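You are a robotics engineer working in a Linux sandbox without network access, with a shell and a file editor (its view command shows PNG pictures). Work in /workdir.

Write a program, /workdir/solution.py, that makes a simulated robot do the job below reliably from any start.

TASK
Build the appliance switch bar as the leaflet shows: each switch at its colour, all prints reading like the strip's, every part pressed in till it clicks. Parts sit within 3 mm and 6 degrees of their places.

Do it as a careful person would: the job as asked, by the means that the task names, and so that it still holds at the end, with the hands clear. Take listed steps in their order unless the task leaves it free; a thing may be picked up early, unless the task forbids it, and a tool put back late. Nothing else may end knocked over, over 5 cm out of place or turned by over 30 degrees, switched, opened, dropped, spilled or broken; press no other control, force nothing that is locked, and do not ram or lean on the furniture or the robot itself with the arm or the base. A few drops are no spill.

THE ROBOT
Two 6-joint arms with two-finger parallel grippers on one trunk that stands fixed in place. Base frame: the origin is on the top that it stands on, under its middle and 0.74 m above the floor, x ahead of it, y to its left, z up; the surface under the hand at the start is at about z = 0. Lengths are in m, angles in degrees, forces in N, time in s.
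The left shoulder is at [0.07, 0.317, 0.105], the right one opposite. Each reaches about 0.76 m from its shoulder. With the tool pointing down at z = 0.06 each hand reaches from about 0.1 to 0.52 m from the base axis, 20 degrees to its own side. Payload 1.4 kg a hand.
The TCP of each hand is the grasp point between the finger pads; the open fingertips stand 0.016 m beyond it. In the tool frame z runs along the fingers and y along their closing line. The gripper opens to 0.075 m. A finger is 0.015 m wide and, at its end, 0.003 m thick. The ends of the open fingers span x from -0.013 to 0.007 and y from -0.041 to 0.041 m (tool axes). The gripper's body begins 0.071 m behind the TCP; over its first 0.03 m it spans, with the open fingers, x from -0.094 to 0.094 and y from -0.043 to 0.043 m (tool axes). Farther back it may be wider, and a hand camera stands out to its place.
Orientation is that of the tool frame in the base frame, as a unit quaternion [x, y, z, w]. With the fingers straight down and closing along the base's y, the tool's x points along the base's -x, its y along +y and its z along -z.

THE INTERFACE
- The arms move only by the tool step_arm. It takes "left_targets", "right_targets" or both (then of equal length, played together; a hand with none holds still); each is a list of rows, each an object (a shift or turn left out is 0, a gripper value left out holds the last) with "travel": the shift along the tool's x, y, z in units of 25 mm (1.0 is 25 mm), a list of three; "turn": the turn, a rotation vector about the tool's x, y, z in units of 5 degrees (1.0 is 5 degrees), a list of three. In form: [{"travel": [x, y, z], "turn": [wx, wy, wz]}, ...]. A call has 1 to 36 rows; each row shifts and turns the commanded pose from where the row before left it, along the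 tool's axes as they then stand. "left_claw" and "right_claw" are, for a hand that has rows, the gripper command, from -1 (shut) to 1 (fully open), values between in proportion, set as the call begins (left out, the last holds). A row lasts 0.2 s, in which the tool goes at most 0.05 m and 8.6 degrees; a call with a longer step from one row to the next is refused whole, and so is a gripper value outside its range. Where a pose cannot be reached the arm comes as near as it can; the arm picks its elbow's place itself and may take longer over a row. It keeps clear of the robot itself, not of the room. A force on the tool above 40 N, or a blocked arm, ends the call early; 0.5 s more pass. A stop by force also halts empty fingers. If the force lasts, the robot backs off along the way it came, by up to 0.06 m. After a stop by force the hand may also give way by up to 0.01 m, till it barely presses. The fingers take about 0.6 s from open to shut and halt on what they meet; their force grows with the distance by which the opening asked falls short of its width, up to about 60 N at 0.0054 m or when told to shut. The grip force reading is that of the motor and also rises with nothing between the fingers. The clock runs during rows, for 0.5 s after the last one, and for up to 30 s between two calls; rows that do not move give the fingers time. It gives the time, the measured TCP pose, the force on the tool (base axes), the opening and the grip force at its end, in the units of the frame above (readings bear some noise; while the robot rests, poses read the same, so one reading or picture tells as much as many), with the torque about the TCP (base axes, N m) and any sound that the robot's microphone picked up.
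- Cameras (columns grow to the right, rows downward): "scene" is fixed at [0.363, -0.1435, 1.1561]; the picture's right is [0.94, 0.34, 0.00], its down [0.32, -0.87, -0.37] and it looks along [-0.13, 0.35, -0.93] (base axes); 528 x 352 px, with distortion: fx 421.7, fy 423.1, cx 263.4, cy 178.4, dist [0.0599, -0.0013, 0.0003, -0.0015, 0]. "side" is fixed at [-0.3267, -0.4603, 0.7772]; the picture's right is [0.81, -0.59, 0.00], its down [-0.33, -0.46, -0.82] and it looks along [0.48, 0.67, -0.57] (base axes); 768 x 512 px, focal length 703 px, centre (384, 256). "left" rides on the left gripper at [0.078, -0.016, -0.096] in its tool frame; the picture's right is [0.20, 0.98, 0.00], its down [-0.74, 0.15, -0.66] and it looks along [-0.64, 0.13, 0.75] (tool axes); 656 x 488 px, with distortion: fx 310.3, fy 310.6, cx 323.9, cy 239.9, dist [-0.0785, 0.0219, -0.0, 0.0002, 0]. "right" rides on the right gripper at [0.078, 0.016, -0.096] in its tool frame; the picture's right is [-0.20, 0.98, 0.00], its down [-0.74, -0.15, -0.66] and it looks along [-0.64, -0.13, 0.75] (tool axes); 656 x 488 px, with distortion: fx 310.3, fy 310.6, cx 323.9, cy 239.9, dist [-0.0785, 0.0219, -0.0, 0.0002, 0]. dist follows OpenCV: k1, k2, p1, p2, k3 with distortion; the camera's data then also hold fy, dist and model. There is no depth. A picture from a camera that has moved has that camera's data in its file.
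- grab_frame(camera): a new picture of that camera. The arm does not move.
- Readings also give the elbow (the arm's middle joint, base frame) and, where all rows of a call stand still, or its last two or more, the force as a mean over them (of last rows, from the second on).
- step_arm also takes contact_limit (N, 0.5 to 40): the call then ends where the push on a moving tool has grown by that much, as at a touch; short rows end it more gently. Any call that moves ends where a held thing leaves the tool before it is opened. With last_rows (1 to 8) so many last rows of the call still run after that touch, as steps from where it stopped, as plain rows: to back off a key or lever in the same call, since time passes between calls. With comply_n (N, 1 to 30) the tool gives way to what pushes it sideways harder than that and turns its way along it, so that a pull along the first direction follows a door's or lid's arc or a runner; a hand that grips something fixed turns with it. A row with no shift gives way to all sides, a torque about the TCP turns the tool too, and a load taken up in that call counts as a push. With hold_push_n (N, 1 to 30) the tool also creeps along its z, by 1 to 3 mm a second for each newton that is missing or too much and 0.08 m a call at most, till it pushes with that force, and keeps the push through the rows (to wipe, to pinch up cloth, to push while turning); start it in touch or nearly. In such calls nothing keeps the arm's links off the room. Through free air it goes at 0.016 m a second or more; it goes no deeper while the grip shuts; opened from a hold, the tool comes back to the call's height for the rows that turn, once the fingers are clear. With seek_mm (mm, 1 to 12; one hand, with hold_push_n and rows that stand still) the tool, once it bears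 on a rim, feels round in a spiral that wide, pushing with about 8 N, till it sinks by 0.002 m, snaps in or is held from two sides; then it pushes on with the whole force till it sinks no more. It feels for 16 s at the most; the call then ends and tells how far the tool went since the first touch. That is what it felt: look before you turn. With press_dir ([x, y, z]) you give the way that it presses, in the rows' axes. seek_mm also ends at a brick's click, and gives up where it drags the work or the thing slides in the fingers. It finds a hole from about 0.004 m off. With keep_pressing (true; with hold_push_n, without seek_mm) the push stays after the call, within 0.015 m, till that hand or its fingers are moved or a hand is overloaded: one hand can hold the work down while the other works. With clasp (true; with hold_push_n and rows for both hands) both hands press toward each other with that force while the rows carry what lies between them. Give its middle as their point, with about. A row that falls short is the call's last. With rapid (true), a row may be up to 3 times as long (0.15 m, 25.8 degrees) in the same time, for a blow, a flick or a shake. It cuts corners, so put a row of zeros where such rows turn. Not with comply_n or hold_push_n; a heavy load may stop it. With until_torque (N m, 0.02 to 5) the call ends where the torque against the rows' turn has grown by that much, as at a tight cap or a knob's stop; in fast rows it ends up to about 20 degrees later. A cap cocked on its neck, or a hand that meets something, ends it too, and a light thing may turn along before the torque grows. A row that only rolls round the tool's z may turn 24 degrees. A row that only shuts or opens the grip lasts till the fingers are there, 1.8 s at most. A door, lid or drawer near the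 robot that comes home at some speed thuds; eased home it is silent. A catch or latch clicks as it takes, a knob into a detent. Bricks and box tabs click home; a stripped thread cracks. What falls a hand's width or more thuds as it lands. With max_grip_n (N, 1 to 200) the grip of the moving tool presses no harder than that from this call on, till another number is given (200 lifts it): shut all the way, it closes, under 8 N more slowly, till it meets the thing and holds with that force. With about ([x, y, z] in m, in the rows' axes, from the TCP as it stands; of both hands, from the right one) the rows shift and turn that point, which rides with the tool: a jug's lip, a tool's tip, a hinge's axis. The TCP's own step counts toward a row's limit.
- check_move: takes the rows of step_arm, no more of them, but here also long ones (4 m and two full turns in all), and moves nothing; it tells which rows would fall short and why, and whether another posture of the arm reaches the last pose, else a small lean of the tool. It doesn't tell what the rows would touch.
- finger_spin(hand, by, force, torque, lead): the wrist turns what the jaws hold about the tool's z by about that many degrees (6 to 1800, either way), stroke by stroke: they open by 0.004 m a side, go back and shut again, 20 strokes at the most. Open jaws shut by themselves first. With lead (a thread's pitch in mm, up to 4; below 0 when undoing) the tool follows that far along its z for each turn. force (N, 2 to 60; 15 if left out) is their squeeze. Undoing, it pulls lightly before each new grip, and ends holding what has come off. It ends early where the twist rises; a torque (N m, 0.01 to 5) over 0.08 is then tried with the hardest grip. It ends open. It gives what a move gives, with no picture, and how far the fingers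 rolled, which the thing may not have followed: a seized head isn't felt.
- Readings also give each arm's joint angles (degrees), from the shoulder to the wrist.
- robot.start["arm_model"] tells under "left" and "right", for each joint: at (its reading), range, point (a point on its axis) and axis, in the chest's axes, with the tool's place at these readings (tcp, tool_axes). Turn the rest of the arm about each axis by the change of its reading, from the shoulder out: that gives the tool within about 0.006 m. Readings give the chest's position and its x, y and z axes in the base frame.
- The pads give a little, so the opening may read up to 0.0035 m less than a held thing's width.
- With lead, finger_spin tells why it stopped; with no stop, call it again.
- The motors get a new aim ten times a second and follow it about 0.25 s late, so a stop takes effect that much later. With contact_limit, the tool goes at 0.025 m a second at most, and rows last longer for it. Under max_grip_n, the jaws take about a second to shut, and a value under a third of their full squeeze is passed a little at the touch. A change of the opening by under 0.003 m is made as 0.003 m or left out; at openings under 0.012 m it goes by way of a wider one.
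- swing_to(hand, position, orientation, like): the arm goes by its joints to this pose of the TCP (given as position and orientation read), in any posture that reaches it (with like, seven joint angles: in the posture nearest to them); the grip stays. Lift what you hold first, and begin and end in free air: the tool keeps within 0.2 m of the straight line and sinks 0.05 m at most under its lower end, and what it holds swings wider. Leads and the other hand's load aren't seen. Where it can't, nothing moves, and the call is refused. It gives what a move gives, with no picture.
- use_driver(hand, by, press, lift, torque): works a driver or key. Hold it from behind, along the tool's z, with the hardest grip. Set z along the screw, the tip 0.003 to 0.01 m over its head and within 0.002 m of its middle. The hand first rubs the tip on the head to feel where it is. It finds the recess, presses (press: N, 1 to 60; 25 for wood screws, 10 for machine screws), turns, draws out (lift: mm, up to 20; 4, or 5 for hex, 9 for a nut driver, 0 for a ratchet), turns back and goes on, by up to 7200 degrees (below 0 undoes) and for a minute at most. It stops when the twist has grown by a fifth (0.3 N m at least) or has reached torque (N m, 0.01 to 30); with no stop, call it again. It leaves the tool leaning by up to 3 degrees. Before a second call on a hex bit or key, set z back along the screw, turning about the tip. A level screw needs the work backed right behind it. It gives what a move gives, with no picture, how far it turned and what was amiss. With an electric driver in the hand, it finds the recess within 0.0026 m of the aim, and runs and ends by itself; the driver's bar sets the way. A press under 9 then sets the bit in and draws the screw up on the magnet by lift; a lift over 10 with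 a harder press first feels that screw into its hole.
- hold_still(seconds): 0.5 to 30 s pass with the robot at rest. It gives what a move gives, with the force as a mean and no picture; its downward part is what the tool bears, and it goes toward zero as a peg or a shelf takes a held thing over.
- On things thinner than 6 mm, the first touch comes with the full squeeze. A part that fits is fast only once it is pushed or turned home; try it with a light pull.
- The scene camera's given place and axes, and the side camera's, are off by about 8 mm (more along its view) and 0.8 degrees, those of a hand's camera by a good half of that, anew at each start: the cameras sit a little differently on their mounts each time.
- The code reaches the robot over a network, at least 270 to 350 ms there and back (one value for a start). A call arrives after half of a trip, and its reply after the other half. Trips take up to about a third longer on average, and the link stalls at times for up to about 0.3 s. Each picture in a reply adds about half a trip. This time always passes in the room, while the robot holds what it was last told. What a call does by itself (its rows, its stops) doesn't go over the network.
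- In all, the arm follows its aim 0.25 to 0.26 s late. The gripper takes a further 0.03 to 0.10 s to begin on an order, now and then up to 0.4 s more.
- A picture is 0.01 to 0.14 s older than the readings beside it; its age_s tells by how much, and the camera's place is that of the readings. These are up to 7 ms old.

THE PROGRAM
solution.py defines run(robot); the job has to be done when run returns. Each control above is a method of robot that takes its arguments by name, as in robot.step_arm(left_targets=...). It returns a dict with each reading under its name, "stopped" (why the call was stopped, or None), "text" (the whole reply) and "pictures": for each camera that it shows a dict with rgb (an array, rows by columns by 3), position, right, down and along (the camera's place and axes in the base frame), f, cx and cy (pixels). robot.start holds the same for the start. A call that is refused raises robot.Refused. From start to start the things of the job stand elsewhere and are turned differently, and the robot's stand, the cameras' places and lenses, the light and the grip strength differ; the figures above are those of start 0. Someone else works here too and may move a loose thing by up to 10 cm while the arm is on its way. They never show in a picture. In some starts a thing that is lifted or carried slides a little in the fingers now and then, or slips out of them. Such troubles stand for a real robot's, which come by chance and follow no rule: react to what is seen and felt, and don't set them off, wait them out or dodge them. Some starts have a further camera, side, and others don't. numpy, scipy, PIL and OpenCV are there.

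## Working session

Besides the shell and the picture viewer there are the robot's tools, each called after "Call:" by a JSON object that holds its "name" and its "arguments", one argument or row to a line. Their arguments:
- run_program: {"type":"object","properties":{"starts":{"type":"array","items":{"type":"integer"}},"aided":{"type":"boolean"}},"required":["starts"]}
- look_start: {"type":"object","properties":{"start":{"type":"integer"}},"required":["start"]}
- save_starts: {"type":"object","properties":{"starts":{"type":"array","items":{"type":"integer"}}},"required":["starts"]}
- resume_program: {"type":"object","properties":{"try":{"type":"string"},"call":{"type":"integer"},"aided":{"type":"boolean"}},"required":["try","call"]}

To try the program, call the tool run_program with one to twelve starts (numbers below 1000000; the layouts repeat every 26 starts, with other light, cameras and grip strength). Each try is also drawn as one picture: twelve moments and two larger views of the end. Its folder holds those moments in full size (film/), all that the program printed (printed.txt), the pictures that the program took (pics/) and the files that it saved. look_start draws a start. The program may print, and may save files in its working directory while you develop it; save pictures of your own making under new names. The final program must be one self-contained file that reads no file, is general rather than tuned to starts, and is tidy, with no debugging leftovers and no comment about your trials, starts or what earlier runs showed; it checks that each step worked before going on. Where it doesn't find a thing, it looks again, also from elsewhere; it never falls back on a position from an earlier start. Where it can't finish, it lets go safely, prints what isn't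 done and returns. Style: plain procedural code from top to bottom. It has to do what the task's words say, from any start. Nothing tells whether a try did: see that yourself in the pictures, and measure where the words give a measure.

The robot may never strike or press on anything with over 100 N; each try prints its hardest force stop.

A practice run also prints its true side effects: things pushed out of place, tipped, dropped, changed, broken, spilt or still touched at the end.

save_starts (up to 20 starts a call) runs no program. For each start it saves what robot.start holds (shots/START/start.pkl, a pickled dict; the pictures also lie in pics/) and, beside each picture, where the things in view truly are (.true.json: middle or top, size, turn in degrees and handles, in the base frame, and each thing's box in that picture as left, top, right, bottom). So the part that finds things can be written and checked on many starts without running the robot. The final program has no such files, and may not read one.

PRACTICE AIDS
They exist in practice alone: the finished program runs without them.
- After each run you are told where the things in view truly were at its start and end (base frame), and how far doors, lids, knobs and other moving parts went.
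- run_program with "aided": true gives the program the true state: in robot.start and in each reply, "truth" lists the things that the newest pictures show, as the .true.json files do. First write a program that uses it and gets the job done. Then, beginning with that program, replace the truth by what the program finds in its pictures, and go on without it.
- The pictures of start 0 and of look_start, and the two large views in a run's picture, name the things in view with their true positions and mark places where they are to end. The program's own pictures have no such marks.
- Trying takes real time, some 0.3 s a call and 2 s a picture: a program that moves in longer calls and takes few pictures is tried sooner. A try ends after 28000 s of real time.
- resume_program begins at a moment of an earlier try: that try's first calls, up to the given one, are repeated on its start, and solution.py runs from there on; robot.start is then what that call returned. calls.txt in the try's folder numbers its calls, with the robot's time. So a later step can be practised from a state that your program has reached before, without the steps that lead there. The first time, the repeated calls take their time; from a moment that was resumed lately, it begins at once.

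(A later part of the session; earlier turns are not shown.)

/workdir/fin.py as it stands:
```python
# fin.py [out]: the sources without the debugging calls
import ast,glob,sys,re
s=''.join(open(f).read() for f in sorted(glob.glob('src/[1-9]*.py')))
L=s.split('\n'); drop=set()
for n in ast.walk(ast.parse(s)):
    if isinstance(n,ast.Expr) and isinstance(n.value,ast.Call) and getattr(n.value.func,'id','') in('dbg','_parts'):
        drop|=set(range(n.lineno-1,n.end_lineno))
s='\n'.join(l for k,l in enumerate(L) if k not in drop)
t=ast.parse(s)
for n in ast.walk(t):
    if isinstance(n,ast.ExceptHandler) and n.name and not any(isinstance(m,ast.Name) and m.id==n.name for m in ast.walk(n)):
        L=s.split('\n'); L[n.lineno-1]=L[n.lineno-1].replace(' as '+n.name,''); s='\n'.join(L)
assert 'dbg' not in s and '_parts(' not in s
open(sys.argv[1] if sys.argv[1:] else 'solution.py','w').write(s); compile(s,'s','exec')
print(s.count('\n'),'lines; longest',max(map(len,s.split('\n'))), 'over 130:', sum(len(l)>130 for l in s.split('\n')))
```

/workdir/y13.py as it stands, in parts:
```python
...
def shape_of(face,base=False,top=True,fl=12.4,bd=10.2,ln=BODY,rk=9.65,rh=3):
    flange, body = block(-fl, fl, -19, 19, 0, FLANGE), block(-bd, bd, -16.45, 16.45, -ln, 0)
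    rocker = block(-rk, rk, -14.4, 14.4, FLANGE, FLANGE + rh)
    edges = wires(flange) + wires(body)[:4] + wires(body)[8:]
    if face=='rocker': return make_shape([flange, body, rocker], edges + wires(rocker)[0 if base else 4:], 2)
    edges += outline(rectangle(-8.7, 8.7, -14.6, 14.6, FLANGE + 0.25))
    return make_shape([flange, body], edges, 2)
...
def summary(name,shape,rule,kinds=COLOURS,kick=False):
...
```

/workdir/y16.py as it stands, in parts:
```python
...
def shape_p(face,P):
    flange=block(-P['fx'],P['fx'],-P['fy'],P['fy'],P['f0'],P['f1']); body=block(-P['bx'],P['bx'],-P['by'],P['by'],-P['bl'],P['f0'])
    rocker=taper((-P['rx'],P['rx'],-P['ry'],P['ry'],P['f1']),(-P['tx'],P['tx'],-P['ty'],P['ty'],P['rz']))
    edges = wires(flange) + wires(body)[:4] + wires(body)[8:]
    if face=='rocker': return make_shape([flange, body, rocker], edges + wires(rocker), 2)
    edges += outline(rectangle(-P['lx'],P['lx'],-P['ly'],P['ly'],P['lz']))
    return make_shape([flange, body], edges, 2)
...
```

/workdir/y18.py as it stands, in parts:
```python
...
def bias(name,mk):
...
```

```bash
cd /workdir; for f in y13.py y16.py y18.py y19.py; do echo "=== $f"; cat $f; done
```

```text
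=== y13.py
from pv import *
S=pickle.load(open('seqs.pkl','rb'))
def shape_of(face,base=False,top=True,fl=12.4,bd=10.2,ln=BODY,rk=9.65,rh=3):
    flange, body = block(-fl, fl, -19, 19, 0, FLANGE), block(-bd, bd, -16.45, 16.45, -ln, 0)
    rocker = block(-rk, rk, -14.4, 14.4, FLANGE, FLANGE + rh)
    edges = wires(flange) + wires(body)[:4] + wires(body)[8:]
    if face=='rocker': return make_shape([flange, body, rocker], edges + wires(rocker)[0 if base else 4:], 2)
    edges += outline(rectangle(-8.7, 8.7, -14.6, 14.6, FLANGE + 0.25))
    return make_shape([flange, body], edges, 2)
def check(v,shape,grip,leeway,rule):
    pads=v.tool@shift(0,0,10); pose=v.tool@grip
    st=align(v,shape,pose,pads,leeway,v.planes)
    sl=fit(v,shape,pose,pads,(3,0.8,3,1.5,6,1.5),v.planes,0.72)
    r=sl if rule(st,sl) else st
    v.edge_maps.clear()
    return (inv(v.tool)@r.pose if r.score>=0.45 else grip),r.score
def replay(s,shape,rule,kick=None):
    V=s['views']; grip=V[0].grip; G=[]
    for i,v in enumerate(V):
        v.rgb=v.rgb.astype(np.float32)
        if i==1 and kick is not None: grip=shift(0,0,10)@twist(kick)@shift(0,0,-10)@grip
        grip,sc=check(v,shape,grip,(1.2,0.7,1.2,1,1,1) if i==0 else (0.4,0.3,0.4,0.4,0.5,0.4),rule); G.append((grip,sc))
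        v.rgb=v.rgb.astype(np.float16)
    return G
old=lambda st,sl: sl.score>st.score+0.1
cnt=lambda st,sl: sl.score*min(1,sl.count/max(st.count,1))>st.score+0.1
def summary(name,shape,rule,kinds=COLOURS,kick=False):
    R=[];rng=np.random.default_rng(1)
    for s in S:
        if s['kind'] not in kinds: continue
        G=replay(s,shape,rule,np.array([rng.normal()*1.5,0,rng.normal()*1.5,0,rng.choice([-1,1])*rng.uniform(4,10),0]) if kick else None)
        tip=shift(0,0,-BODY)
        d=untwist(inv(G[0][0]@tip)@G[-1][0]@tip); e=untwist(inv(s['views'][0].grip@tip)@G[-1][0]@tip)
        R.append((d[0],d[4],e[4],G[-1][1],G[0][1]))
    R=np.array(R)
    print(name,'kick' if kick else '','n',len(R),'>4deg %d >2.5 %d'%((abs(R[:,1])>4).sum(),(abs(R[:,1])>2.5).sum()),'tip>0.7mm %d >1.2 %d'%((abs(R[:,0])>.7).sum(),(abs(R[:,0])>1.2).sum()),'median abs',np.median(abs(R[:,:3]),0),'mean',R.mean(0),flush=True)
if __name__=='__main__':
    summary('old',shape_of('rocker'),old)
    summary('old cnt',shape_of('rocker'),cnt)
    summary('base',shape_of('rocker',True),old)
    summary('base cnt',shape_of('rocker',True),cnt)
    summary('old',shape_of('rocker'),old,kick=True)
    summary('base cnt',shape_of('rocker',True),cnt,kick=True)
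=== y16.py
from pv import *
M=pickle.load(open('mods.pkl','rb'))
def shape_p(face,P):
    flange=block(-P['fx'],P['fx'],-P['fy'],P['fy'],P['f0'],P['f1']); body=block(-P['bx'],P['bx'],-P['by'],P['by'],-P['bl'],P['f0'])
    rocker=taper((-P['rx'],P['rx'],-P['ry'],P['ry'],P['f1']),(-P['tx'],P['tx'],-P['ty'],P['ty'],P['rz']))
    edges = wires(flange) + wires(body)[:4] + wires(body)[8:]
    if face=='rocker': return make_shape([flange, body, rocker], edges + wires(rocker), 2)
    edges += outline(rectangle(-P['lx'],P['lx'],-P['ly'],P['ly'],P['lz']))
    return make_shape([flange, body], edges, 2)
P0=dict(fx=12.4,fy=19,f0=0,f1=10.3,bx=10.2,by=16.45,bl=22.2,rx=9.65,ry=14.4,tx=9.65,ty=14.4,rz=13.3,lx=8.7,ly=14.6,lz=10.55)
def merit(P,which=None,update=False):
    sh={f:shape_p(f,P) for f in ('rocker','label')}; R=[];Sc=[]
    for v in M:
        f='label' if v.kind=='fuse' else 'rocker'
        if which and f!=which: continue
        r=align(v,sh[f],v.pose,v.pose,(2,2,2,2,2,2),v.planes,reaches=(3,2,2))
        pts,n=visible_edges(v,sh[f],r.pose,v.planes); off,tr=edge_offsets(v,project(v,pts,r.pose),n,2)
        R.append(((tr>0)*np.exp(-(off/0.7)**2)).mean()); Sc.append(r.score)
        if update: v.pose=r.pose
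    return np.mean(R),np.mean(Sc)
if __name__=='__main__':
    P=dict(P0); print(merit(P,None,True),flush=True)
    for sweep,h in enumerate((0.3,0.2,0.15)):
        for k in P:
            if k in ('fy',): continue
            w='label' if k[0]=='l' else 'rocker' if k[0] in 'rt' else None
            y=[merit({**P,k:P[k]+d},w)[0] for d in (-h,0,h)]
            c=y[0]-2*y[1]+y[2]
            P[k]=round(P[k]+(np.clip(0.5*(y[0]-y[2])/c,-1.5,1.5) if c<0 else np.argmax(y)-1)*h,2)
        print({k:float(x) for k,x in P.items()},merit(P,None,True),flush=True)
=== y18.py
from y13 import *
import y16
P={'fx': 12.15, 'fy': 19.0, 'f0': 0.0, 'f1': 10.4, 'bx': 9.8, 'by': 16.45, 'bl': 21.95, 'rx': 9.7, 'ry': 14.4, 'tx': 9.2, 'ty': 14.4, 'rz': 13.5, 'lx': 8.3, 'ly': 14.6, 'lz': 10.8}
def bias(name,mk):
    R=[]
    for s in S:
        v=s['views'][0]; pose=v.tool@v.grip
        if pose[2,2]<0.997: continue
        v.rgb=v.rgb.astype(np.float32)
        r=align(v,mk('label' if s['kind']=='fuse' else 'rocker'),pose,v.tool@shift(0,0,10),(2,0.7,2,1,3,1),v.planes)
        v.rgb=v.rgb.astype(np.float16)
        sx=np.sign((inv(r.pose)@v.camera)[0,3])
        R.append((np.degrees(-r.pose[2,0])*sx,np.degrees(-pose[2,0])*sx,*(untwist(inv(pose)@r.pose)[[0,2]]*(sx,1)),r.score))
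    R=np.array(R); print(name,len(R),'world tilt, as-picked tilt, dx, dz, score: median',np.median(R,0),'sd',R.std(0))
if __name__=='__main__':
    from functools import cache
    bias('old',cache(lambda f:shape_of(f)))
    bias('base',cache(lambda f:shape_of(f,True)))
    bias('new',cache(lambda f:y16.shape_p(f,P)))
    bias('new bx10.2',cache(lambda f:y16.shape_p(f,{**P,'bx':10.2,'bl':22.2})))
=== y19.py
from y13 import *
import y16
M=[]
def level(pose,up):
    return pose @ twist(np.r_[0,0,0,np.degrees(np.cross(up,pose[2,:3]))])
for s in S[::1]:
    v=s['views'][0]; pose=v.tool@v.grip
    if pose[2,2]<0.997 or (s['kind']!='fuse' and len(M)%2==0 and np.random.default_rng(len(M)+s['pick']).random()<0.6): continue
    v.rgb=v.rgb.astype(np.float32); v.pose=level(pose,np.array([0,0,1.])); v.kind=s['kind']; v.pin=True; M.append(v)
print(len(M))
for v in y16.M:
    up=v.pose[2,:3]; v.pin=False
    for rest in MODULE_RESTS:
        for a in (0,180):
            u=(rest@turn('z',a))[2,:3]
            if u@up>0.997 and (not v.held or v.pose[2,3]<rest[2,3]+24): v.pose=level(v.pose,u); v.pin=True
    if v.pin or v.kind=='fuse': M.append(v)
print(len(M),sum(v.pin for v in M))
def merit(P,which=None,update=False):
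    sh={f:y16.shape_p(f,P) for f in ('rocker','label')}; R=[];Sc=[]
    for v in M:
        f='label' if v.kind=='fuse' else 'rocker'
        if which and f!=which: continue
        t=0.03 if v.pin else 2
        r=align(v,sh[f],v.pose,shift(*v.pose[:3,3]),(2,2,2,t,t,2),v.planes,reaches=(3,2,2))
        pts,n=visible_edges(v,sh[f],r.pose,v.planes); off,tr=edge_offsets(v,project(v,pts,r.pose),n,2)
        R.append(((tr>0)*np.exp(-(off/0.7)**2)).mean()); Sc.append(r.score)
        if update: v.pose=r.pose
    return np.mean(R),np.mean(Sc)
P={'fx': 12.15, 'fy': 19.0, 'f0': 0.0, 'f1': 10.4, 'bx': 10.1, 'by': 16.45, 'bl': 22.1, 'rx': 9.7, 'ry': 14.4, 'tx': 9.2, 'ty': 14.4, 'rz': 13.5, 'lx': 8.3, 'ly': 14.6, 'lz': 10.8}
print('old',merit(y16.P0),'start',merit(P,None,True),flush=True)
for sweep,h in enumerate((0.25,0.2,0.15)):
    for k in P:
        if k in ('fy','ry','ty','ly','by') and sweep!=1: continue
        w='label' if k[0]=='l' else 'rocker' if k[0] in 'rt' else None
        y=[merit({**P,k:P[k]+d},w)[0] for d in (-h,0,h)]
        c=y[0]-2*y[1]+y[2]
        P[k]=round(P[k]+(np.clip(0.5*(y[0]-y[2])/c,-1.5,1.5) if c<0 else np.argmax(y)-1)*h,2)
    print({k:float(x) for k,x in P.items()},merit(P,None,True),flush=True)
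```

```bash
cd /workdir; export OMP_NUM_THREADS=1; python fin.py; cat > y20.py <<'EOF'
from y13 import *
import y16,y18
from functools import cache
P={'fx': 12.0, 'fy': 19.05, 'f0': -0.1, 'f1': 10.5, 'bx': 10.05, 'by': 16.5, 'bl': 22.2, 'rx': 9.5, 'ry': 14.4, 'tx': 8.9, 'ty': 14.4, 'rz': 13.8, 'lx': 8.2, 'ly': 14.6, 'lz': 10.9}
new=cache(lambda f:y16.shape_p(f,P))
y18.bias('old',cache(lambda f:shape_of(f)))
y18.bias('base',cache(lambda f:shape_of(f,True)))
y18.bias('new',new)
summary('old',shape_of('rocker'),old)
summary('base',shape_of('rocker',True),old)
summary('new',new('rocker'),old)
summary('old',shape_of('rocker'),old,kick=True)
summary('base',shape_of('rocker',True),old,kick=True)
summary('new',new('rocker'),old,kick=True)
summary('old fuse',shape_of('label'),old,('fuse',))
summary('new fuse',new('label'),old,('fuse',))
summary('old fuse',shape_of('label'),old,('fuse',),True)
summary('new fuse',new('label'),old,('fuse',),True)
EOF
time python y20.py
```

```text
1972 lines; longest 120 over 130: 0
old 170 world tilt, as-picked tilt, dx, dz, score: median [ 0.71  0.59 -0.21 -0.46  0.77] sd [0.92 0.48 0.6  0.57 0.06]
base 170 world tilt, as-picked tilt, dx, dz, score: median [ 0.42  0.59 -0.33 -0.46  0.74] sd [0.82 0.48 0.59 0.66 0.06]
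new 170 world tilt, as-picked tilt, dx, dz, score: median [-0.12  0.59 -0.13 -0.19  0.86] sd [0.42 0.48 0.63 0.43 0.07]
old  n 156 >4deg 20 >2.5 25 tip>0.7mm 27 >1.2 25 median abs [0.15 0.27 0.48] mean [ 0.59 -1.28 -1.33  0.72  0.77]
base  n 156 >4deg 3 >2.5 5 tip>0.7mm 16 >1.2 5 median abs [0.15 0.43 0.7 ] mean [ 0.02 -0.5  -0.55  0.73  0.74]
new  n 156 >4deg 0 >2.5 0 tip>0.7mm 0 >1.2 0 median abs [0.1  0.09 0.63] mean [ 0.03 -0.02  0.04  0.85  0.86]
old kick n 156 >4deg 48 >2.5 64 tip>0.7mm 82 >1.2 60 median abs [0.73 1.83 1.69] mean [ 0.36 -0.91 -0.94  0.72  0.77]
base kick n 156 >4deg 15 >2.5 22 tip>0.7mm 49 >1.2 24 median abs [0.39 1.35 1.36] mean [-0.1  -0.18 -0.2   0.73  0.75]
new kick n 156 >4deg 1 >2.5 1 tip>0.7mm 1 >1.2 1 median abs [0.13 0.1  0.62] mean [ 0.06 -0.05  0.02  0.85  0.86]
old fuse  n 14 >4deg 0 >2.5 9 tip>0.7mm 8 >1.2 6 median abs [1.07 2.91 2.92] mean [-0.06 -0.07 -0.03  0.84  0.7 ]
new fuse  n 14 >4deg 0 >2.5 0 tip>0.7mm 1 >1.2 0 median abs [0.26 0.25 0.35] mean [ 0.05  0.   -0.09  0.84  0.81]
old fuse kick n 14 >4deg 1 >2.5 10 tip>0.7mm 10 >1.2 8 median abs [1.51 3.52 3.29] mean [ 0.1  -0.56 -0.52  0.84  0.7 ]
new fuse kick n 14 >4deg 0 >2.5 0 tip>0.7mm 1 >1.2 0 median abs [0.36 0.28 0.4 ] mean [ 0.09  0.   -0.09  0.84  0.81]
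real	3m11.475s
user	3m5.159s
sys	0m4.129s
```

```bash
cd /workdir; cat src/2_arm.py
```

```text
# ---------------------------------------------------------------- the arms

LIMITS = np.array([(-140, 140), (-86, 116), (4, 173), (-86.5, 86.5), (-86, 86), (-116, 116)])
FRICTION = np.array([0.3, 0.6, 0.5, 0.32, 0.4, 0.32])  # how far each joint trails its command
EFFORT = np.array([1.2, 1.2, 1, 0.8, 0.7, 0.6])
FOLDED = np.array([0, -15, 100, 80, 0, 0.0])
DOWN = turn("y", 180)
# How large an arm's errors may be: joint offsets, sag, stand, tool and link lengths.
ERROR_SIZES = np.r_[1, 1, 1, 3, 1.5, 2.5, 0.5, 0.7, 1.2, 0.3, 0.7, 0.3, 20, 20, 6, 0.6, 0.6, 1.5,
                    1, 1, 1, 0.2, 0.2, 0.2, 1.5, 1.5, 1.5]


def chain(q, longer=(0, 0, 0)):
    """Upper arm, forearm, wrist and tool in the frame of the arm's foot."""
    upper = turn("z", q[..., 0]) @ shift(20, 0, 0) @ turn("y", q[..., 1])
    fore = upper @ shift(0, 0, 264 + longer[0]) @ turn("y", q[..., 2])
    wrist = fore @ shift(-60, 0, 245 + longer[1]) @ turn("y", q[..., 3])
    tool = wrist @ shift(0, 0, 74 + longer[2]) @ turn("x", q[..., 4]) @ turn("z", q[..., 5]) @ shift(44, 0, 166.2)
    return upper, fore, wrist, tool


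def unchain(tool):
    """The joint angles for a pose in the frame of the arm's foot; past reach, the elbow leaves its range."""
    x, y, z = np.moveaxis((tool @ [-44, 0, -166.2, 1])[..., :3], -1, 0)
    swing = np.degrees(np.arctan2(y, x))
    axes = turn("z", -swing) @ tool
    pitch = np.arctan2(axes[..., 0, 2], axes[..., 2, 2]) % (2 * np.pi)
    yaw, roll = -np.arcsin(np.clip(axes[..., 1, 2], -1, 1)), np.arctan2(axes[..., 1, 0], axes[..., 1, 1])
    out, up, fore = np.hypot(x, y) - 20 - 74 * np.sin(pitch), z - 74 * np.cos(pitch), np.hypot(60, 245)
    cosine = (out ** 2 + up ** 2 - 264 ** 2 - fore ** 2) / (2 * 264 * fore)
    bend = np.arccos(np.clip(cosine, -1, 1))
    shoulder = np.arctan2(out, up) - np.arctan2(fore * np.sin(bend), 264 + fore * np.cos(bend))
    elbow = np.where(cosine < 0.985, bend + np.arctan2(60, 245), 0)
    return np.stack([swing, *np.degrees([shoulder, elbow, pitch - shoulder - elbow, yaw, roll])], -1)


def links(hand, q, errors=None):
    """Where the links truly are, in the bar's frame, when the joints read q."""
    errors = hand.errors if errors is None else errors
    angles = np.radians(np.moveaxis(q, -1, 0))
    upper, fore, pitch = np.cumsum(angles[1:4], 0)
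    on_wrist = np.sin(pitch) / 2
    on_elbow = on_wrist + 0.84 * np.sin(fore - 0.24)
    loads = np.stack([on_elbow + 0.88 * np.sin(upper), on_elbow, on_wrist, np.cos(angles[5]),
                      np.sin(angles[4]), np.sin(angles[5])], -1)
    sag = (loads * errors[6:12]) @ np.eye(6)[[1, 2, 3, 3, 4, 4]]
    *arm, tool = (hand.stand @ twist(errors[12:18]) @ link for link in chain(q + errors[:6] + sag, errors[24:]))
    return *arm, tool @ twist(errors[18:24])


def tool_at(hand, q):
    return links(hand, q)[3]


def joints_for(hand, tool):
    """The joint readings that truly bring the tool to this pose."""
    to_foot = inv(hand.stand @ twist(hand.errors[12:18]))
    ideal = unchain(to_foot @ tool)
    q = ideal - hand.errors[:6]
    for _ in range(2):
        q = q + np.clip(ideal - unchain(to_foot @ tool_at(hand, q)), -3, 3)
    return np.where(ideal[..., 2:3] > 0, q, 999)


def slack(q):
    """Degrees left to the nearest joint limit."""
    return np.minimum(q - LIMITS[:, 0], LIMITS[:, 1] - q).min(-1)


def sensitivity(hand, q):
    """How the tool's pose, in its own axes, changes with each of the arm's errors."""
    nudged = [links(hand, q, hand.errors + step)[3] for step in np.eye(len(ERROR_SIZES)) * 0.01]
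    return untwist(inv(tool_at(hand, q)) @ np.array(nudged)).T / 0.01


def learn(hand, q, tool, noise):
    """Kalman update of the arm's errors from a sighting of the tool's true pose."""
    before = hand.errors
    for _ in range(2):
        slope = sensitivity(hand, q)
        gain = hand.doubt @ slope.T @ inv(slope @ hand.doubt @ slope.T + noise)
        hand.errors = before + gain @ (untwist(inv(tool_at(hand, q)) @ tool) + slope @ (hand.errors - before))
    hand.doubt = hand.doubt - gain @ slope @ hand.doubt


def set_up_hand(name):
    side = 1 if name == "left" else -1
    foot = np.add(job.reading["arm_model"][name]["point"][0], job.reading["chest position"]) * 1000
    foot = shift(foot[0], foot[1], job.reading["chest position"][2] * 1000)
    mount = shift(78, -16 * side, -96.8)
    mount[:3, :3] = Rotation.from_matrix(np.transpose(
        [(0.2025 * side, 0.9793, 0), (-0.7387, 0.153 * side, -0.6565), (-0.643, 0.133 * side, 0.7543)])).as_matrix()
    job.hands[name] = Record(name=name, side=side, foot=foot, stand=foot, mount=mount, errors=0 * ERROR_SIZES,
                             doubt=np.diag(ERROR_SIZES ** 2), calibrated=False, usable=True, anchored=False,
                             held=None, grip=None, aside=np.r_[75 if name == "left" else 0, FOLDED[1:]],
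                             barred=np.full((1, 6), 999.0), trail=np.zeros((0, 6)))


def ask(control, **arguments):
    """Calls the robot, and counts the parts that are heard to click home or to pop out."""
    reply = getattr(job.robot, control)(**arguments)
    heard = str(reply.get("heard"))
    job.clicks += heard.count("snap") + heard.count("click") - heard.count("pop")
    return reply


def take_picture(camera):
    return ask("grab_frame", camera=camera)["pictures"][camera]


def take_reading(reading):
    job.reading = reading
    for hand in job.hands.values():
        hand.read = shift(*np.multiply(reading[hand.name + "_position"], 1000))
        hand.read[:3, :3] = Rotation.from_quat(reading[hand.name + "_orientation"]).as_matrix()
        hand.q = unchain(inv(hand.foot) @ hand.read)
        hand.width = reading[hand.name + "_gripper_width"] * 1000
    return reading


# ---------------------------------------------------------------- keeping clear

# A finger's sections: z, back, front and thickness.
FINGER = np.array([(16, -5, 7.6, 2.8), (-12, -28.5, 7.8, 7.5), (-38, -55, 8, 18), (-50, -88, 8, 23), (-62, -90, 9, 25)])


def gripper_solids(width):
    pieces = [taper((b0, f0, 0, t0, z0), (b1, f1, 0, t1, z1))
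              for (z0, b0, f0, t0), (z1, b1, f1, t1) in zip(FINGER, FINGER[1:])]
    finger = np.array(pieces) + (0, width / 2, 0)
    return np.r_[finger, finger * (1, -1, 1), [block(-94, 12, -62, 62, -100, -61)]]


def gripper_balls(hand, width):
    """Balls (x, y, z, radius) in the tool's frame that cover fingers, body and camera."""
    balls = []
    for z in (16, 12, 7, 2, -3, -7, -12, -22, -34, -44, -51, -60):
        back, front, thick = (np.interp(-z, -FINGER[:, 0], FINGER[:, k]) for k in (1, 2, 3))
        section = [(front, 0), (front, thick), (back, 0), (back - (z < -50), thick * (0.6 if z > -40 else 0.95))]
        if z < -5:
            section.append(((back + front) / 2, thick * 0.8))
        balls += [(x, side * (width / 2 + y), z, (16 - z) / 30) for x, y in section for side in (-1, 1)]
    balls += [(x, y, -84, 17) for x in (-79, -42, -2) for y in (-35, 0, 35)]
    balls += [(-44, 0, z, 42) for z in (-120, -150, -180)]
    balls += [(*hand.mount[:3, 3] + (4, 0, -5), 23), (45, -10 * hand.side, -108, 14), (15, -5 * hand.side, -112, 14)]
    return np.array(balls)


def arm_solids(hand, q):
    """Foot, upper arm, forearm and wrist."""
    upper, fore, wrist, _ = links(hand, q)
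    foot = hand.stand @ twist(hand.errors[12:18])
    return [carry(foot, block(-38, 38, -102, 102, -105, -100)), *carry(foot, np.array(drum(46, -105, -45, 3))),
            carry(foot @ turn("z", q[0]), block(-40, 58, -42, 42, -45, 40)),
            carry(upper, block(-34, 34, -36, 36, 0, 305)),
            carry(fore, block(-95, 35, -40, 40, -35, 280)), carry(wrist, block(-105, 40, -45, 45, -40, 180))]


def surroundings(hand, but=None):
    """All solids that the hand could meet while the other arm is aside, except one part and its own arm."""
    other = job.hands["right" if hand.name == "left" else "left"]
    mast = carry(hand.stand @ inv(hand.foot), np.array([block(-48, 48, -48, 48, 0, 800), *drum(62, 0, 25, 2)]))
    solids = [*BAR.solids, *RACK, *LEAFLETS, *NEIGHBOUR, *mast, *arm_solids(other, other.aside),
              carry(tool_at(other, other.aside), block(-100, 105, -70, 70, -130, 25))]
    for part in job.parts:
        if part is not but and part is not hand.held:
            solids += list(carry(part.pose, SHAPES[part.kind].hull))
    return solids


def clearance(hand, q, planes, width, load=None):
    """For each posture, the least gap from the hand (with the load's points) and arm to everything else."""
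    upper, fore, wrist, tool = links(hand, q)
    balls = gripper_balls(hand, width)
    if load is not None:
        balls = np.r_[balls, np.c_[load, np.zeros(len(load))]]
    hand_points = carry(tool, balls[:, :3])
    arm_points = [carry(wrist, [(0, 0, 0), (-50, 0, 35), (-68, 0, 74)]),
                  carry(fore, [(-60, 0, z) for z in (40, 110, 180)]), carry(upper, [(0, 0, 264)])]
    points = np.concatenate([hand_points, *arm_points], 1)
    radii = np.r_[balls[:, 3], 45, 42, 46, 45, 42, 42, 55]
    gaps = np.minimum(distance(planes, points.reshape(-1, 3)).reshape(len(q), -1), points[..., 2]) - radii
    foot = hand.stand @ twist(hand.errors[12:18])
    on_foot, on_arm = carry(inv(foot), hand_points), carry(inv(upper), hand_points)
    to_foot = np.maximum(norm(on_foot[..., :2], axis=2) - 46, on_foot[..., 2] + 20)
    on_arm[..., 2] -= np.clip(on_arm[..., 2], 0, 264)
    to_arm = np.maximum(norm(on_arm[..., ::2], axis=2) - 35, np.abs(on_arm[..., 1]) - 42)
    to_barred = 3 * (norm((q[:, None] - hand.barred) * (0.4, 0.7, 1, 1, 0.7, 0.3), axis=2) - 7)
    return np.c_[gaps, np.minimum(to_foot, to_arm) - np.minimum(balls[:, 3], 14), to_barred].min(1)


def load_points(hand):
    return None if hand.held is None else carry(hand.grip, SHAPES[hand.held.kind].skin)


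# ---------------------------------------------------------------- moving

def hover_over(tool):
    """Back from a pose, half way between straight up and straight back."""
    away = (0, 0, 1) - tool[..., :3, 2]
    return shift(*np.moveaxis(45 * away / norm(away, axis=-1, keepdims=True), -1, 0)) @ tool


def anchor(hand):
    """Makes the commanded pose known, which it is not at the start, after a stop or once it has drifted."""
    if not hand.anchored:
        hand.aim = np.clip(hand.q, LIMITS[:, 0], LIMITS[:, 1])
        hand.command = hand.foot @ chain(hand.aim)[3]
        try:
            take_reading(ask("swing_to", hand=hand.name, position=(hand.command[:3, 3] / 1000).tolist(),
                             orientation=Rotation.from_matrix(hand.command[:3, :3]).as_quat().tolist(),
                             like=list(job.reading[hand.name + "_joint angles"])))
            hand.anchored = True
        except job.robot.Refused:
            hand.anchored = False


def targets(hand, commands):
    """The rows that lead from the first of some commanded poses through the others."""
    rows = untwist(inv(commands[:-1]) @ np.array(commands[1:]))
    rows = [{"travel": (row[:3] / 25).tolist(), "turn": (row[3:] / 5).tolist()} for row in rows]
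    return {hand.name + "_targets": rows}


def step(hand, commands, **options):
    try:
        reading = take_reading(ask("step_arm", **targets(hand, commands), **options))
    except job.robot.Refused as refusal:
        hand.anchored = False
        raise Trouble("a move was refused: %s" % refusal)
    if reading["stopped"] or "out of reach" in reading["text"]:
        hand.anchored = False
    return reading


def set_fingers(hand, width, **options):
    step(hand, [np.eye(4), np.eye(4)], **options, **{hand.name + "_claw": float(np.clip(width / 37.5 - 1, -1, 1))})


def shun(hand, q):
    """Keeps the arm away from this posture from now on."""
    hand.barred = np.r_[hand.barred, [q]]


def first_refused(hand, postures):
    """The first posture on the way through these that the robot would not take, or None."""
    corners = np.r_[[hand.aim], postures]
    along = np.r_[0, np.cumsum(norm(np.diff(corners, axis=0), axis=1) + 0.01)]
    marks = np.sort(np.r_[along[1:], np.linspace(0, along[-1], 37 - len(postures))[1:-1]])
    q = np.transpose([np.interp(marks, along, joint) for joint in corners.T])
    try:
        text = ask("check_move", **targets(hand, [hand.command, *hand.foot @ chain(q)[3]]))["text"]
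    except job.robot.Refused:
        return None
    refused = re.search(r"fall short: row (\d+)", text)
    return q[int(refused[1]) - 1] if refused else None


def follow(hand, postures, pace=1.0, lead=FRICTION):
    """Moves the joints through the postures, easing in and out, and leading each by its friction while it moves."""
    anchor(hand)
    commands = [hand.command]
    for q in postures:
        start, way, hand.aim = hand.aim, q - hand.aim, q
        path = hand.foot @ chain(np.linspace(start, q, 9))[3]
        pieces = untwist(inv(path[:-1]) @ path[1:])
        length = 8 * max(norm(pieces[:, :3], axis=1).max() / (46 * pace), norm(pieces[:, 3:], axis=1).max() / 8)
        share = np.r_[0.4, np.ones(int(np.ceil(length))), 0.35, 0.15] if length > 0.4 else np.ones(1)
        share = (np.cumsum(share) / share.sum())[:, None]
        commands += list(hand.foot @ chain(start + share * way + lead * np.sign(way) * (np.abs(way) > 0.04))[3])
    hand.command = hand.foot @ chain(hand.aim)[3]
    commands += [commands[-1], hand.command]
    for first in range(0, len(commands) - 1, 36):
        reading = step(hand, commands[first:first + 37])
        if reading["stopped"]:
            raise Trouble("the arm was stopped: %s" % reading["stopped"])
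        if "out of reach" in reading["text"] and np.abs(hand.q - hand.aim).max() > 4:
            raise Trouble("the arm fell short")


def glide(hand, tool, pace=0.2, lead=FRICTION):
    """A short straight move of the tool."""
    anchor(hand)
    start = tool_at(hand, hand.aim)
    way = untwist(inv(start) @ tool)
    pieces = int(norm(way[:3]) // 35) + 1
    postures = joints_for(hand, start @ twist(np.outer(np.arange(1, pieces + 1) / pieces, way)))
    if slack(postures).min() < -4:
        raise Trouble("a pose is out of reach")
    follow(hand, np.clip(postures, LIMITS[:, 0] - 0.5, LIMITS[:, 1] + 0.5), pace, lead)


def nudge(hand, point, offset, roll=0):
    """Shifts a point of the tool by a small offset, using the joints that follow small steps best."""
    joints = [1, 3, 4]
    q = hand.aim + np.eye(6)[5] * (roll if abs(roll) > 0.08 else 0)
    tools = tool_at(hand, q + np.r_[np.zeros((1, 6)), np.eye(6)[joints] * 0.01])
    offset = offset - carry(tools[0], point) + carry(tool_at(hand, hand.aim), point)
    slope = (carry(tools[1:], [point])[:, 0] - carry(tools[0], point)).T / 0.01
    change = np.linalg.solve(slope.T @ slope + 0.05 * np.eye(3), slope.T @ offset)
    change[np.abs(change) * norm(slope, axis=0) < (0.5, 0.3, 0.3)] = 0
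    q[joints] += np.clip(change, -2, 2)
    follow(hand, [np.clip(q, LIMITS[:, 0] - 0.5, LIMITS[:, 1] + 0.5)])


def settle(hand, tool, within):
    """Trims the tool's position by the readings."""
    for _ in range(3):
        offset = tool[:3, 3] - tool_at(hand, hand.q)[:3, 3]
        if norm(offset) < within or norm(offset) > 7:
            break
        nudge(hand, (0, 0, 0), offset)
    return norm(tool[:3, 3] - tool_at(hand, hand.q)[:3, 3])


def clear_route(hand, goal, margin, extra):
    """The shortest way to a posture over up to two stops that keeps the margin, except near its ends.
    A load is carried over the bench only."""
    planes, load, width = faces(surroundings(hand)), load_points(hand), hand.width
    ends = np.array([hand.aim, goal])
    tools = tool_at(hand, ends)
    room = clearance(hand, ends, planes, width, load)
    lifted = joints_for(hand, np.concatenate([raised(tools, height) for height in (25, 55, 90)]))
    folded = np.where([1, 0, 0, 0, 0, 1], ends, FOLDED)
    midway = [(ends.mean(0) + folded.mean(0) * share) / (1 + share) for share in (0.3, 1)]
    stops = np.r_[lifted, hand.trail[-4:], folded, (ends + folded) / 2, midway]
    strewn = stops[job.random.integers(6, len(stops), extra)] + job.random.normal(0, 10 + extra / 8, (extra, 6))
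    stops = np.r_[stops, strewn]
    stops = np.r_[ends, stops[slack(stops) > 0]]
    checked = {}

    def clear(a, b):
        if (a, b) not in checked:
            q = np.linspace(stops[a], stops[b], int(norm((stops[a] - stops[b]) * EFFORT) / 2.5) + 3)
            places = tool_at(hand, q)[:, :3, 3]
            away = norm(places[:, None] - tools[:, :3, 3], axis=2)
            needed = np.minimum((room - 1.5 + away / 5).min(1), margin)
            safe = load is None or (is_over_bench(places, 20) | (away.min(1) < 40)).all()
            checked[a, b] = safe and (clearance(hand, q, planes, width, load) >= needed).all()
        return checked[a, b]

    between = range(2, len(stops))
    lengths = norm((stops[:, None] - stops) * EFFORT, axis=2) + 10
    routes = [(0, 1)] + [(0, a, 1) for a in between] + [(0, a, b, 1) for a in between for b in between if a != b]
    for route in sorted(routes, key=lambda route: lengths[route[:-1], route[1:]].sum()):
        legs = list(zip(route, route[1:]))
        if all(clear(a, b) for a, b in [legs[0], legs[-1]] + legs):
            return stops[list(route[1:])]
    return None


def travel(hand, goal, width=None, then=()):
    """Sets the fingers and goes to a posture by a clear way, if the robot would go on from there to some others."""
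    if width is not None and abs(width - hand.width) > 1.5:
        set_fingers(hand, width)
    anchor(hand)
    tries = [(16, 24), (16, 90), (8, 90), (4, 150)]
    for _ in range(8):
        route = clear_route(hand, goal, *tries[0])
        if route is None:
            tries = tries[1:] or tries
            continue
        refused = first_refused(hand, [*route, *then])
        if refused is None:
            hand.trail = np.r_[hand.trail, route]
            follow(hand, route)
            hand.anchored &= norm((hand.read - hand.command)[:3, 3]) < 3 and np.abs(hand.q - goal).max() < 2
            if np.abs(hand.q - goal).max() > 6:
                raise Trouble("the arm did not arrive")
            return
        dbg('  REFUSED', refused.round(), 'goal', goal.round())
        shun(hand, refused)
        if min(norm(refused - end) for end in (goal, *then)) < 12:
            break
    if len(tries) > 1:
        shun(hand, goal)
    raise Trouble("no clear way for the arm")


def approach(hand, tool, width=None):
    """Goes to the hover pose that belongs to a pose of the tool."""
    above, there = joints_for(hand, np.array([hover_over(tool), tool]))
    travel(hand, above, width, [np.clip(there, LIMITS[:, 0], LIMITS[:, 1])])
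```

```bash
cd /workdir; sed -n 1,300p src/3_vision.py
```

```text
# ---------------------------------------------------------------- fitting shapes to pictures

def make_view(picture, camera=None):
    """An undistorted picture with its camera's pose and maps of its edges by direction."""
    lens = np.array([(picture["f"], 0, picture["cx"]), (0, picture.get("fy", picture["f"]), picture["cy"]), (0, 0, 1)])
    size = picture["rgb"].shape[1::-1]
    distortion = np.array(picture.get("dist", np.zeros(5)), float)
    maps = cv2.initUndistortRectifyMap(lens, distortion, None, lens, size, cv2.CV_32F)
    rgb = cv2.remap(picture["rgb"].astype(np.float32), *maps, cv2.INTER_CUBIC, borderMode=cv2.BORDER_REPLICATE)
    rgb = cv2.GaussianBlur(np.clip(rgb, 0, 255), (0, 0), 0.6)
    if camera is None:
        camera = shift(*np.multiply(picture["position"], 1000))
        axes = np.transpose([picture[k] for k in ("right", "down", "along")])
        camera[:3, :3] = Rotation.from_matrix(axes).as_matrix()
    return Record(rgb=rgb, lens=lens, size=np.array(size), camera=camera, screens=[], edge_maps={})


def edge_maps(view, blur):
    if 0 not in view.edge_maps:
        soft = cv2.GaussianBlur(np.sqrt(view.rgb + 8), (0, 0), 0.7)
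        dx, dy = (cv2.Sobel(soft, cv2.CV_32F, k, 1 - k, scale=1 / 8) for k in (1, 0))
        xx, xy, yy = ((a * b).sum(2) for a, b in ((dx, dx), (dx, dy), (dy, dy)))
        strength, angle = (xx + yy) / (xx + yy + 0.12), np.arctan2(2 * xy, xx - yy)
        view.edge_maps[0] = [strength * np.maximum(np.cos(angle - np.float32(k * np.pi / 4)), 0) ** 2 for k in range(8)]
    if blur not in view.edge_maps:
        kernel = cv2.getStructuringElement(cv2.MORPH_ELLIPSE, (blur | 1, blur | 1))
        maps = np.array([cv2.GaussianBlur(cv2.dilate(one, kernel), (0, 0), blur / 2) for one in view.edge_maps[0]])
        maps -= 0.6 * maps.mean(0)
        maps[:, [0, -1]] = maps[:, :, [0, -1]] = 0
        view.edge_maps[blur] = maps
    return view.edge_maps[blur]


def project(view, points, pose=np.eye(4)):
    seen = carry(inv(view.camera) @ pose, points) @ view.lens.T
    return seen[..., :2] / np.maximum(seen[..., 2:], 1e-3)


def in_frame(view, pixels, border):
    return ((pixels > border) & (pixels < view.size - 1 - border)).all(-1)


def colours_at(view, pixels):
    pixels = np.atleast_3d(pixels.astype(np.float32)).reshape(len(pixels), -1, 2)
    return cv2.remap(view.rgb, pixels, None, cv2.INTER_LINEAR, borderMode=cv2.BORDER_REPLICATE)


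def visible_edges(view, shape, pose, screens=None):
    """The shape's edge points that can be seen, with the edges' normals in the picture."""
    pixels = project(view, shape.points, pose)
    along = project(view, shape.points + shape.directions, pose) - pixels
    length = norm(along, axis=1)
    shown = in_frame(view, pixels, 4) & (length > 0.15)
    if shape.planes is not None:
        shown[shown] = ~hidden(shape.planes, shape.points[shown], (inv(pose) @ view.camera)[:3, 3])
    if screens is not None:
        shown[shown] = ~hidden(screens, carry(pose, shape.points[shown]), view.camera[:3, 3])
    return shape.points[shown], along[shown, ::-1] * (-1, 1) / length[shown, None]


def rate(view, shape, poses, blur, screens=None, most=160):
    """How well each of some like poses of the shape lies on the picture's edges."""
    points, normals = visible_edges(view, shape, poses[0], screens)
    if len(points) < 12:
        return np.zeros(len(poses))
    every = len(points) // most + 1
    layer = np.round(np.arctan2(normals[::every, 1], normals[::every, 0]) * 8 / np.pi).astype(int) % 8

    def score(some):
        x, y = np.moveaxis(np.clip(project(view, points[::every], some) + 0.5, 0, view.size - 1).astype(int), -1, 0)
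        return edge_maps(view, blur)[layer, y, x].mean(1)

    return in_batches(score, poses)


def edge_offsets(view, pixels, normals, reach):
    """How far along its normal the picture has an edge for each pixel, and how far to trust it."""
    steps = np.arange(-reach - 2.0, reach + 3)
    across = pixels[:, None] + steps[:, None] * normals[:, None]
    profile = sum(colours_at(view, across + k * normals[:, None, ::-1] * (-1, 1)) for k in (-2, 0, 2)) / 3
    slope = norm(profile[:, 2:] - profile[:, :-2], axis=2) / 2
    middle = slope[:, 1:-1]
    contrast = middle / np.sqrt(profile[:, 2:-2].mean(2) / 128 + 0.15)
    peaks = (middle >= slope[:, :-2]) & (middle > slope[:, 2:]) & (contrast > 4.5)
    merit = peaks * np.sqrt(contrast) * np.exp(-(steps[2:-2] / reach) ** 2)
    row, best = np.arange(len(pixels)), merit.argmax(1)
    a, b, c = (slope[row, best + k] for k in range(3))
    trust = peaks[row, best] * np.minimum(1, contrast[row, best] / 16)
    return np.where(trust > 0, steps[best + 2] + 0.5 * (a - c) / np.minimum(a - 2 * b + c, -1e-6), 0), trust


def align(view, shape, pose, pivot, doubt, screens=None, move=np.zeros(6), reaches=(6, 4, 3, 2, 2)):
    """Moves the shape about the pivot, within the doubt, till its edges lie on the picture's."""
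    local, prior = inv(pivot) @ pose, np.diag(1 / np.square(doubt))
    for reach in reaches:
        points, normals = visible_edges(view, shape, pivot @ twist(move) @ local, screens)
        if len(points) < 12:
            return Record(pose=pose, score=0, count=0)
        pixels = project(view, points, pivot @ twist(move) @ local)
        offsets, trust = edge_offsets(view, pixels, normals, reach)
        nudged = project(view, points, pivot @ twist(move + np.eye(6) * 0.01) @ local)
        slope = ((nudged - pixels) * normals).sum(2).T / 0.01
        change = np.zeros(6)
        for _ in range(4):
            misses = offsets - slope @ change
            weights = trust / (1 + (misses * 4 / reach) ** 2) ** 2 * 4 / reach ** 2
            knowledge = slope.T @ (slope * weights[:, None])
            change = np.linalg.solve(knowledge + prior, slope.T @ (weights * offsets) - prior @ move)
        move = move + change
    hits = (trust > 0) & (np.abs(misses) < 0.8)
    return Record(pose=pivot @ twist(move) @ local, score=hits.mean(), count=len(points), knowledge=knowledge)


def best_of(fits):
    return max(fits, key=lambda one: one.score, default=None)


def fit(view, shape, pose, pivot, doubt, screens=None, enough=0.7, tries=3):
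    """Like align, but if that fails it searches the whole doubt from coarse to fine."""
    doubt = np.array(doubt, float)
    best = align(view, shape, pose, pivot, doubt, screens)
    for _ in range(tries):
        if best.score >= enough:
            break
        moves = np.zeros((1, 6))
        for blur, share in ((9, 1), (5, 0.4), (3, 0.15)):
            parents = moves[job.random.integers(len(moves), size=2500)]
            moves = np.r_[moves, parents + job.random.normal(size=parents.shape) * doubt * share]
            moves = moves[np.argsort(-rate(view, shape, pivot @ twist(moves) @ inv(pivot) @ pose, blur, screens))[:12]]
        best = best_of([best] + [align(view, shape, pose, pivot, doubt, screens, move) for move in moves[[0, 5]]])
    return best


def calibrate_mount(hand, view):
    """Finds where the camera sits on the gripper from the edges of the fingers."""
    edges = []
    for side, corners in ((-1, [(7.44, 2.83, 15.96), (6.8, 0, 15.96), (7.57, 7.74, -11.82), (7.62, 21.11, -44),
                                (-4.98, -0.4, 14.61), (-45.9, 2.05, -32)]),
                          (1, [(7.77, 2.69, 15.7), (6.78, 0, 15.7), (8.08, 7.29, -11.96), (8.21, 22.11, -48),
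                               (-4.59, -0.38, 14.54), (-45.5, 1.83, -32)])):
        corners = (np.array(corners) + (0, hand.width / 2, 0)) * (1, side * hand.side, 1)
        edges += list(corners[[(0, 2), (2, 3), (0, 1), (4, 5)], :])
    points, directions = spread_along(edges, 1)
    fingers = Record(points=points, directions=directions, planes=None)
    view.camera = hand.mount
    result = fit(view, fingers, np.eye(4), shift(*hand.mount[:3, 3]), (5, 5, 5, 0.3, 0.3, 0.3), enough=0.9)
    if result.score > 0.6:
        hand.mount = inv(result.pose) @ hand.mount
    return result.score > 0.6


def bar_with(parts):
    """The bar and the parts as one shape, less the grommets, which show few edges."""
    pieces = [(BAR, np.eye(4))] + [(SHAPES[part.kind], part.pose) for part in parts if part.kind != "grommet"]
    return Record(points=np.concatenate([carry(pose, shape.points) for shape, pose in pieces]),
                  directions=np.concatenate([shape.directions @ pose[:3, :3].T for shape, pose in pieces]),
                  planes=faces(np.concatenate([carry(pose, shape.solids) for shape, pose in pieces])))


def fit_bar(view, bar, tool, doubt, screens, thorough):
    """Most of the bar's edges run along it and still match when it is off lengthwise, so slid fits are tried too."""
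    first = fit(view, bar, np.eye(4), tool, doubt, screens, *((0.82, 10) if thorough else (0.65, 2)))
    moves = untwist(inv(tool) @ shift((-6, -3, 3, 6), 0, 0) @ first.pose @ tool)
    slid = best_of(align(view, bar, np.eye(4), tool, doubt, screens, move) for move in moves)
    return slid if slid.score > first.score + 0.04 else first


def look(hand):
    """A picture from the hand, placed by the bar where that is in sight, else by the arm's model."""
    picture = take_picture(hand.name)
    tool = tool_at(hand, hand.q)
    view = make_view(picture, tool @ hand.mount)
    gripper = list(gripper_solids(hand.width))
    held = [] if hand.held is None else list(carry(hand.grip, SHAPES[hand.held.kind].solids))
    screens = faces([*carry(tool, np.array(gripper + held)), *arm_solids(hand, hand.q)[:-2], *LEAFLETS])
    slope = sensitivity(hand, hand.q)
    floor = np.array([0.45, 0.45, 0.45, 0.17, 0.17, 0.17])
    doubt = np.sqrt(np.diag(slope @ hand.doubt @ slope.T) + 4 * floor ** 2)
    bar = bar_with(part for part in job.parts if part.fitted)
    view.placed = False
    if len(visible_edges(view, bar, np.eye(4), screens)[0]) > 70:
        result = fit_bar(view, bar, tool, doubt, screens, not hand.calibrated)
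        view.placed = result.score > (0.5 if hand.calibrated else 0.62) and result.count > 70
        if view.placed:
            tool = inv(result.pose) @ tool
            learn(hand, hand.q, tool, np.diag(floor ** 2) + 4 * inv(result.knowledge + np.eye(6) * 1e-3))
    view.hand, view.tool, view.camera = hand, tool, tool @ hand.mount
    view.bias = inv(tool) @ tool_at(hand, hand.q)
    if hand.held is not None:
        hand.held.pose = tool @ hand.grip
    view.screens = [*carry(tool, np.array(gripper)), *arm_solids(hand, hand.q)[:-2]]
    view.doubt = np.where(view.placed, floor * 2, doubt)
    if view.placed:
        read_strip(view)
    return view


def search_bar(view):
    """The best fit of the bar on the bench, if any, in the frame that the view's camera is given in."""
    places = lattice(np.arange(120, 460, 6), np.arange(-150, 520, 6))
    places = places[np.argsort(norm(places - places.mean(0), axis=1))]
    blur = 3 if view.camera[2, 3] > 600 else 9
    board = np.r_[lattice((-150, -138, 138, 150), (-30, 0, 30), [18]), lattice(np.arange(-120, 121, 40), [45], [18])]
    guesses = []
    for angle in np.arange(-126, -53, 4):
        poses = shift(*places.T, 0) @ turn("z", angle)
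        poses = poses[in_frame(view, project(view, poses[:, :3, 3]), 20)]
        if len(poses):
            red, green, _ = np.moveaxis(colours_at(view, project(view, board, poses)), -1, 0)
            scores = rate(view, BAR, poses, blur) * (red > 1.13 * green).mean(1)
            guesses += [(scores[k], poses[k]) for k in np.argsort(-scores)[:40:10]]
    guesses.sort(key=lambda guess: -guess[0])
    doubt = (8, 8, 8, 1, 1, 3) if blur == 3 else (15, 15, 12, 4, 4, 4)
    return best_of(fit(view, BAR, pose, pose, doubt, tries=int(blur > 3))
                   for score, pose in guesses[:12] if score > 0.6 * guesses[0][0])


# ---------------------------------------------------------------- recognising the parts

LEGIBLE = 1000  # the evidence for a module's kind once its print has been read


def hue_name(colours):
    """The rocker colour of each pixel, or "" where it is too pale or too dark for one."""
    hue, saturation, value = cv2.cvtColor(np.float32(colours).reshape(-1, 1, 3) / 255, cv2.COLOR_RGB2HSV)[:, 0].T
    names = np.select([(hue < 14) | (hue > 330), (hue > 38) & (hue < 66) & (saturation > 0.6),
                       (hue > 112) & (hue < 170) & (saturation > 0.42), (hue > 195) & (hue < 250)], COLOURS, "")
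    return np.where((saturation > 0.33) & (saturation * value > 0.1), names, "")


def commonest_hue(colours, share):
    names = hue_name(colours)
    best = max(COLOURS, key=lambda name: (names == name).sum())
    return best if (names == best).mean() > share else "fuse"


def read_print(view, pose, kind):
    """1 where the module's print (a word over a bar) is upright, -1 where it is upside down, 0 where illegible."""
    patch = lattice(np.arange(-7.5, 7.6, 0.5), np.arange(-13, 13.1, 0.5), [FLANGE + (0.25 if kind == "fuse" else 3)])
    grey = colours_at(view, project(view, patch, pose)).mean(2).reshape(31, 53) * (-1 if kind == "yellow" else 1)
    x, y = np.abs(patch[:, 0]).reshape(31, 53)[4:-4, 4:-4], patch[:, 1].reshape(31, 53)[4:-4, 4:-4]
    if kind == "fuse":
        ink = 1.0 * (x < 5.8) * (np.abs(y - 6.4) < 2.3) + (x < 4.8) * (np.abs(y + 7.5) < 0.9)
    else:
        ink = 0.4 * (np.abs(y - 6.3) < 1.7) + (x < 3.6) * (np.abs(y + 7.6) < 1.4)
    grey, *prints = (cv2.GaussianBlur(one, (0, 0), 1) - cv2.GaussianBlur(one, (0, 1), 7)
                     for one in map(np.float32, (grey, ink, ink[:, ::-1])))
    upright, reverse = (cv2.matchTemplate(grey, one, cv2.TM_CCOEFF_NORMED).max() for one in prints)
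    return np.sign(upright - reverse) * (max(upright, reverse) > 0.82 and abs(upright - reverse) > 0.1)


def read_module(view, part, screens):
    """Reads a module's colour and which way its print runs. Glare hides colours, so their lack counts for little."""
    eye = (inv(part.pose) @ view.camera)[:3, 3]
    face = lattice(np.arange(-7.5, 8), np.arange(-12.5, 13), [FLANGE + 1.5])
    rim = np.r_[lattice([-9.6, 9.6], np.arange(-12.5, 13), [FLANGE + 1.7]),
                lattice(np.arange(-7.5, 8), [-14.3, 14.3], [FLANGE + 1.7])]
    outward = np.where(np.abs(rim[:, 0]) > 9, np.sign(rim[:, 0]) * eye[0], np.sign(rim[:, 1]) * eye[1])
    points, facing = np.r_[face, rim], np.r_[np.full(len(face), eye[2] - FLANGE), 2 * outward] / norm(eye)
    pixels = project(view, points, part.pose)
    shown = (facing > 0.25) & in_frame(view, pixels, 2) & ~hidden(SHAPES["module"].planes, points, eye, 0.6)
    shown &= ~hidden(screens, carry(part.pose, points), view.camera[:3, 3], 1)
    area = facing[shown].sum() * (view.lens[0, 0] / norm(eye)) ** 2
    if area < 25:
        return
    kind = commonest_hue(colours_at(view, pixels[shown]), 0.35)
    way = read_print(view, part.pose, kind) if shown[:len(face)].mean() > 0.85 and area > 150 else 0
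    evidence = LEGIBLE if way else min(area, 600) if kind != "fuse" else 25 * (area > 250)
    if evidence > 0.7 * part.evidence:
        part.kind, part.evidence = kind, evidence
    if way < 0:
        part.pose = part.pose @ turn("z", 180)


def read_strip(view):
    """Notes the colour of the strip's mark at each slot that is in full view; a fuse has none."""
    screens = screens_for(view)
    for x, votes in zip(SLOTS, job.strip):
        points = lattice(x + np.arange(-8, 9, 4), (-38, -35.5), [18.2])
        pixels = project(view, points)
        if in_frame(view, pixels, 4).all() and not hidden(screens, points, view.camera[:3, 3]).any():
            votes.append(commonest_hue(colours_at(view, pixels), 0.5))


def screens_for(view, part=None):
    others = [carry(other.pose, SHAPES[other.kind].solids) for other in job.parts if other is not part]
    return faces([*view.screens, *BAR.solids, *LEAFLETS, *(solid for solids in others for solid in solids)])


def is_bench(colours):
    """The bench is a pale green."""
    red, green, blue = np.moveaxis(np.log(colours + 6), -1, 0)
    greenness = green - (red + blue) / 2
    return (greenness > 0.075) & (greenness < 0.5) & (red - green < 0.04)


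def is_grey(colours):
    return (colours[..., 0] < 1.3 * colours[..., 2] + 2) & ~is_bench(colours)
```

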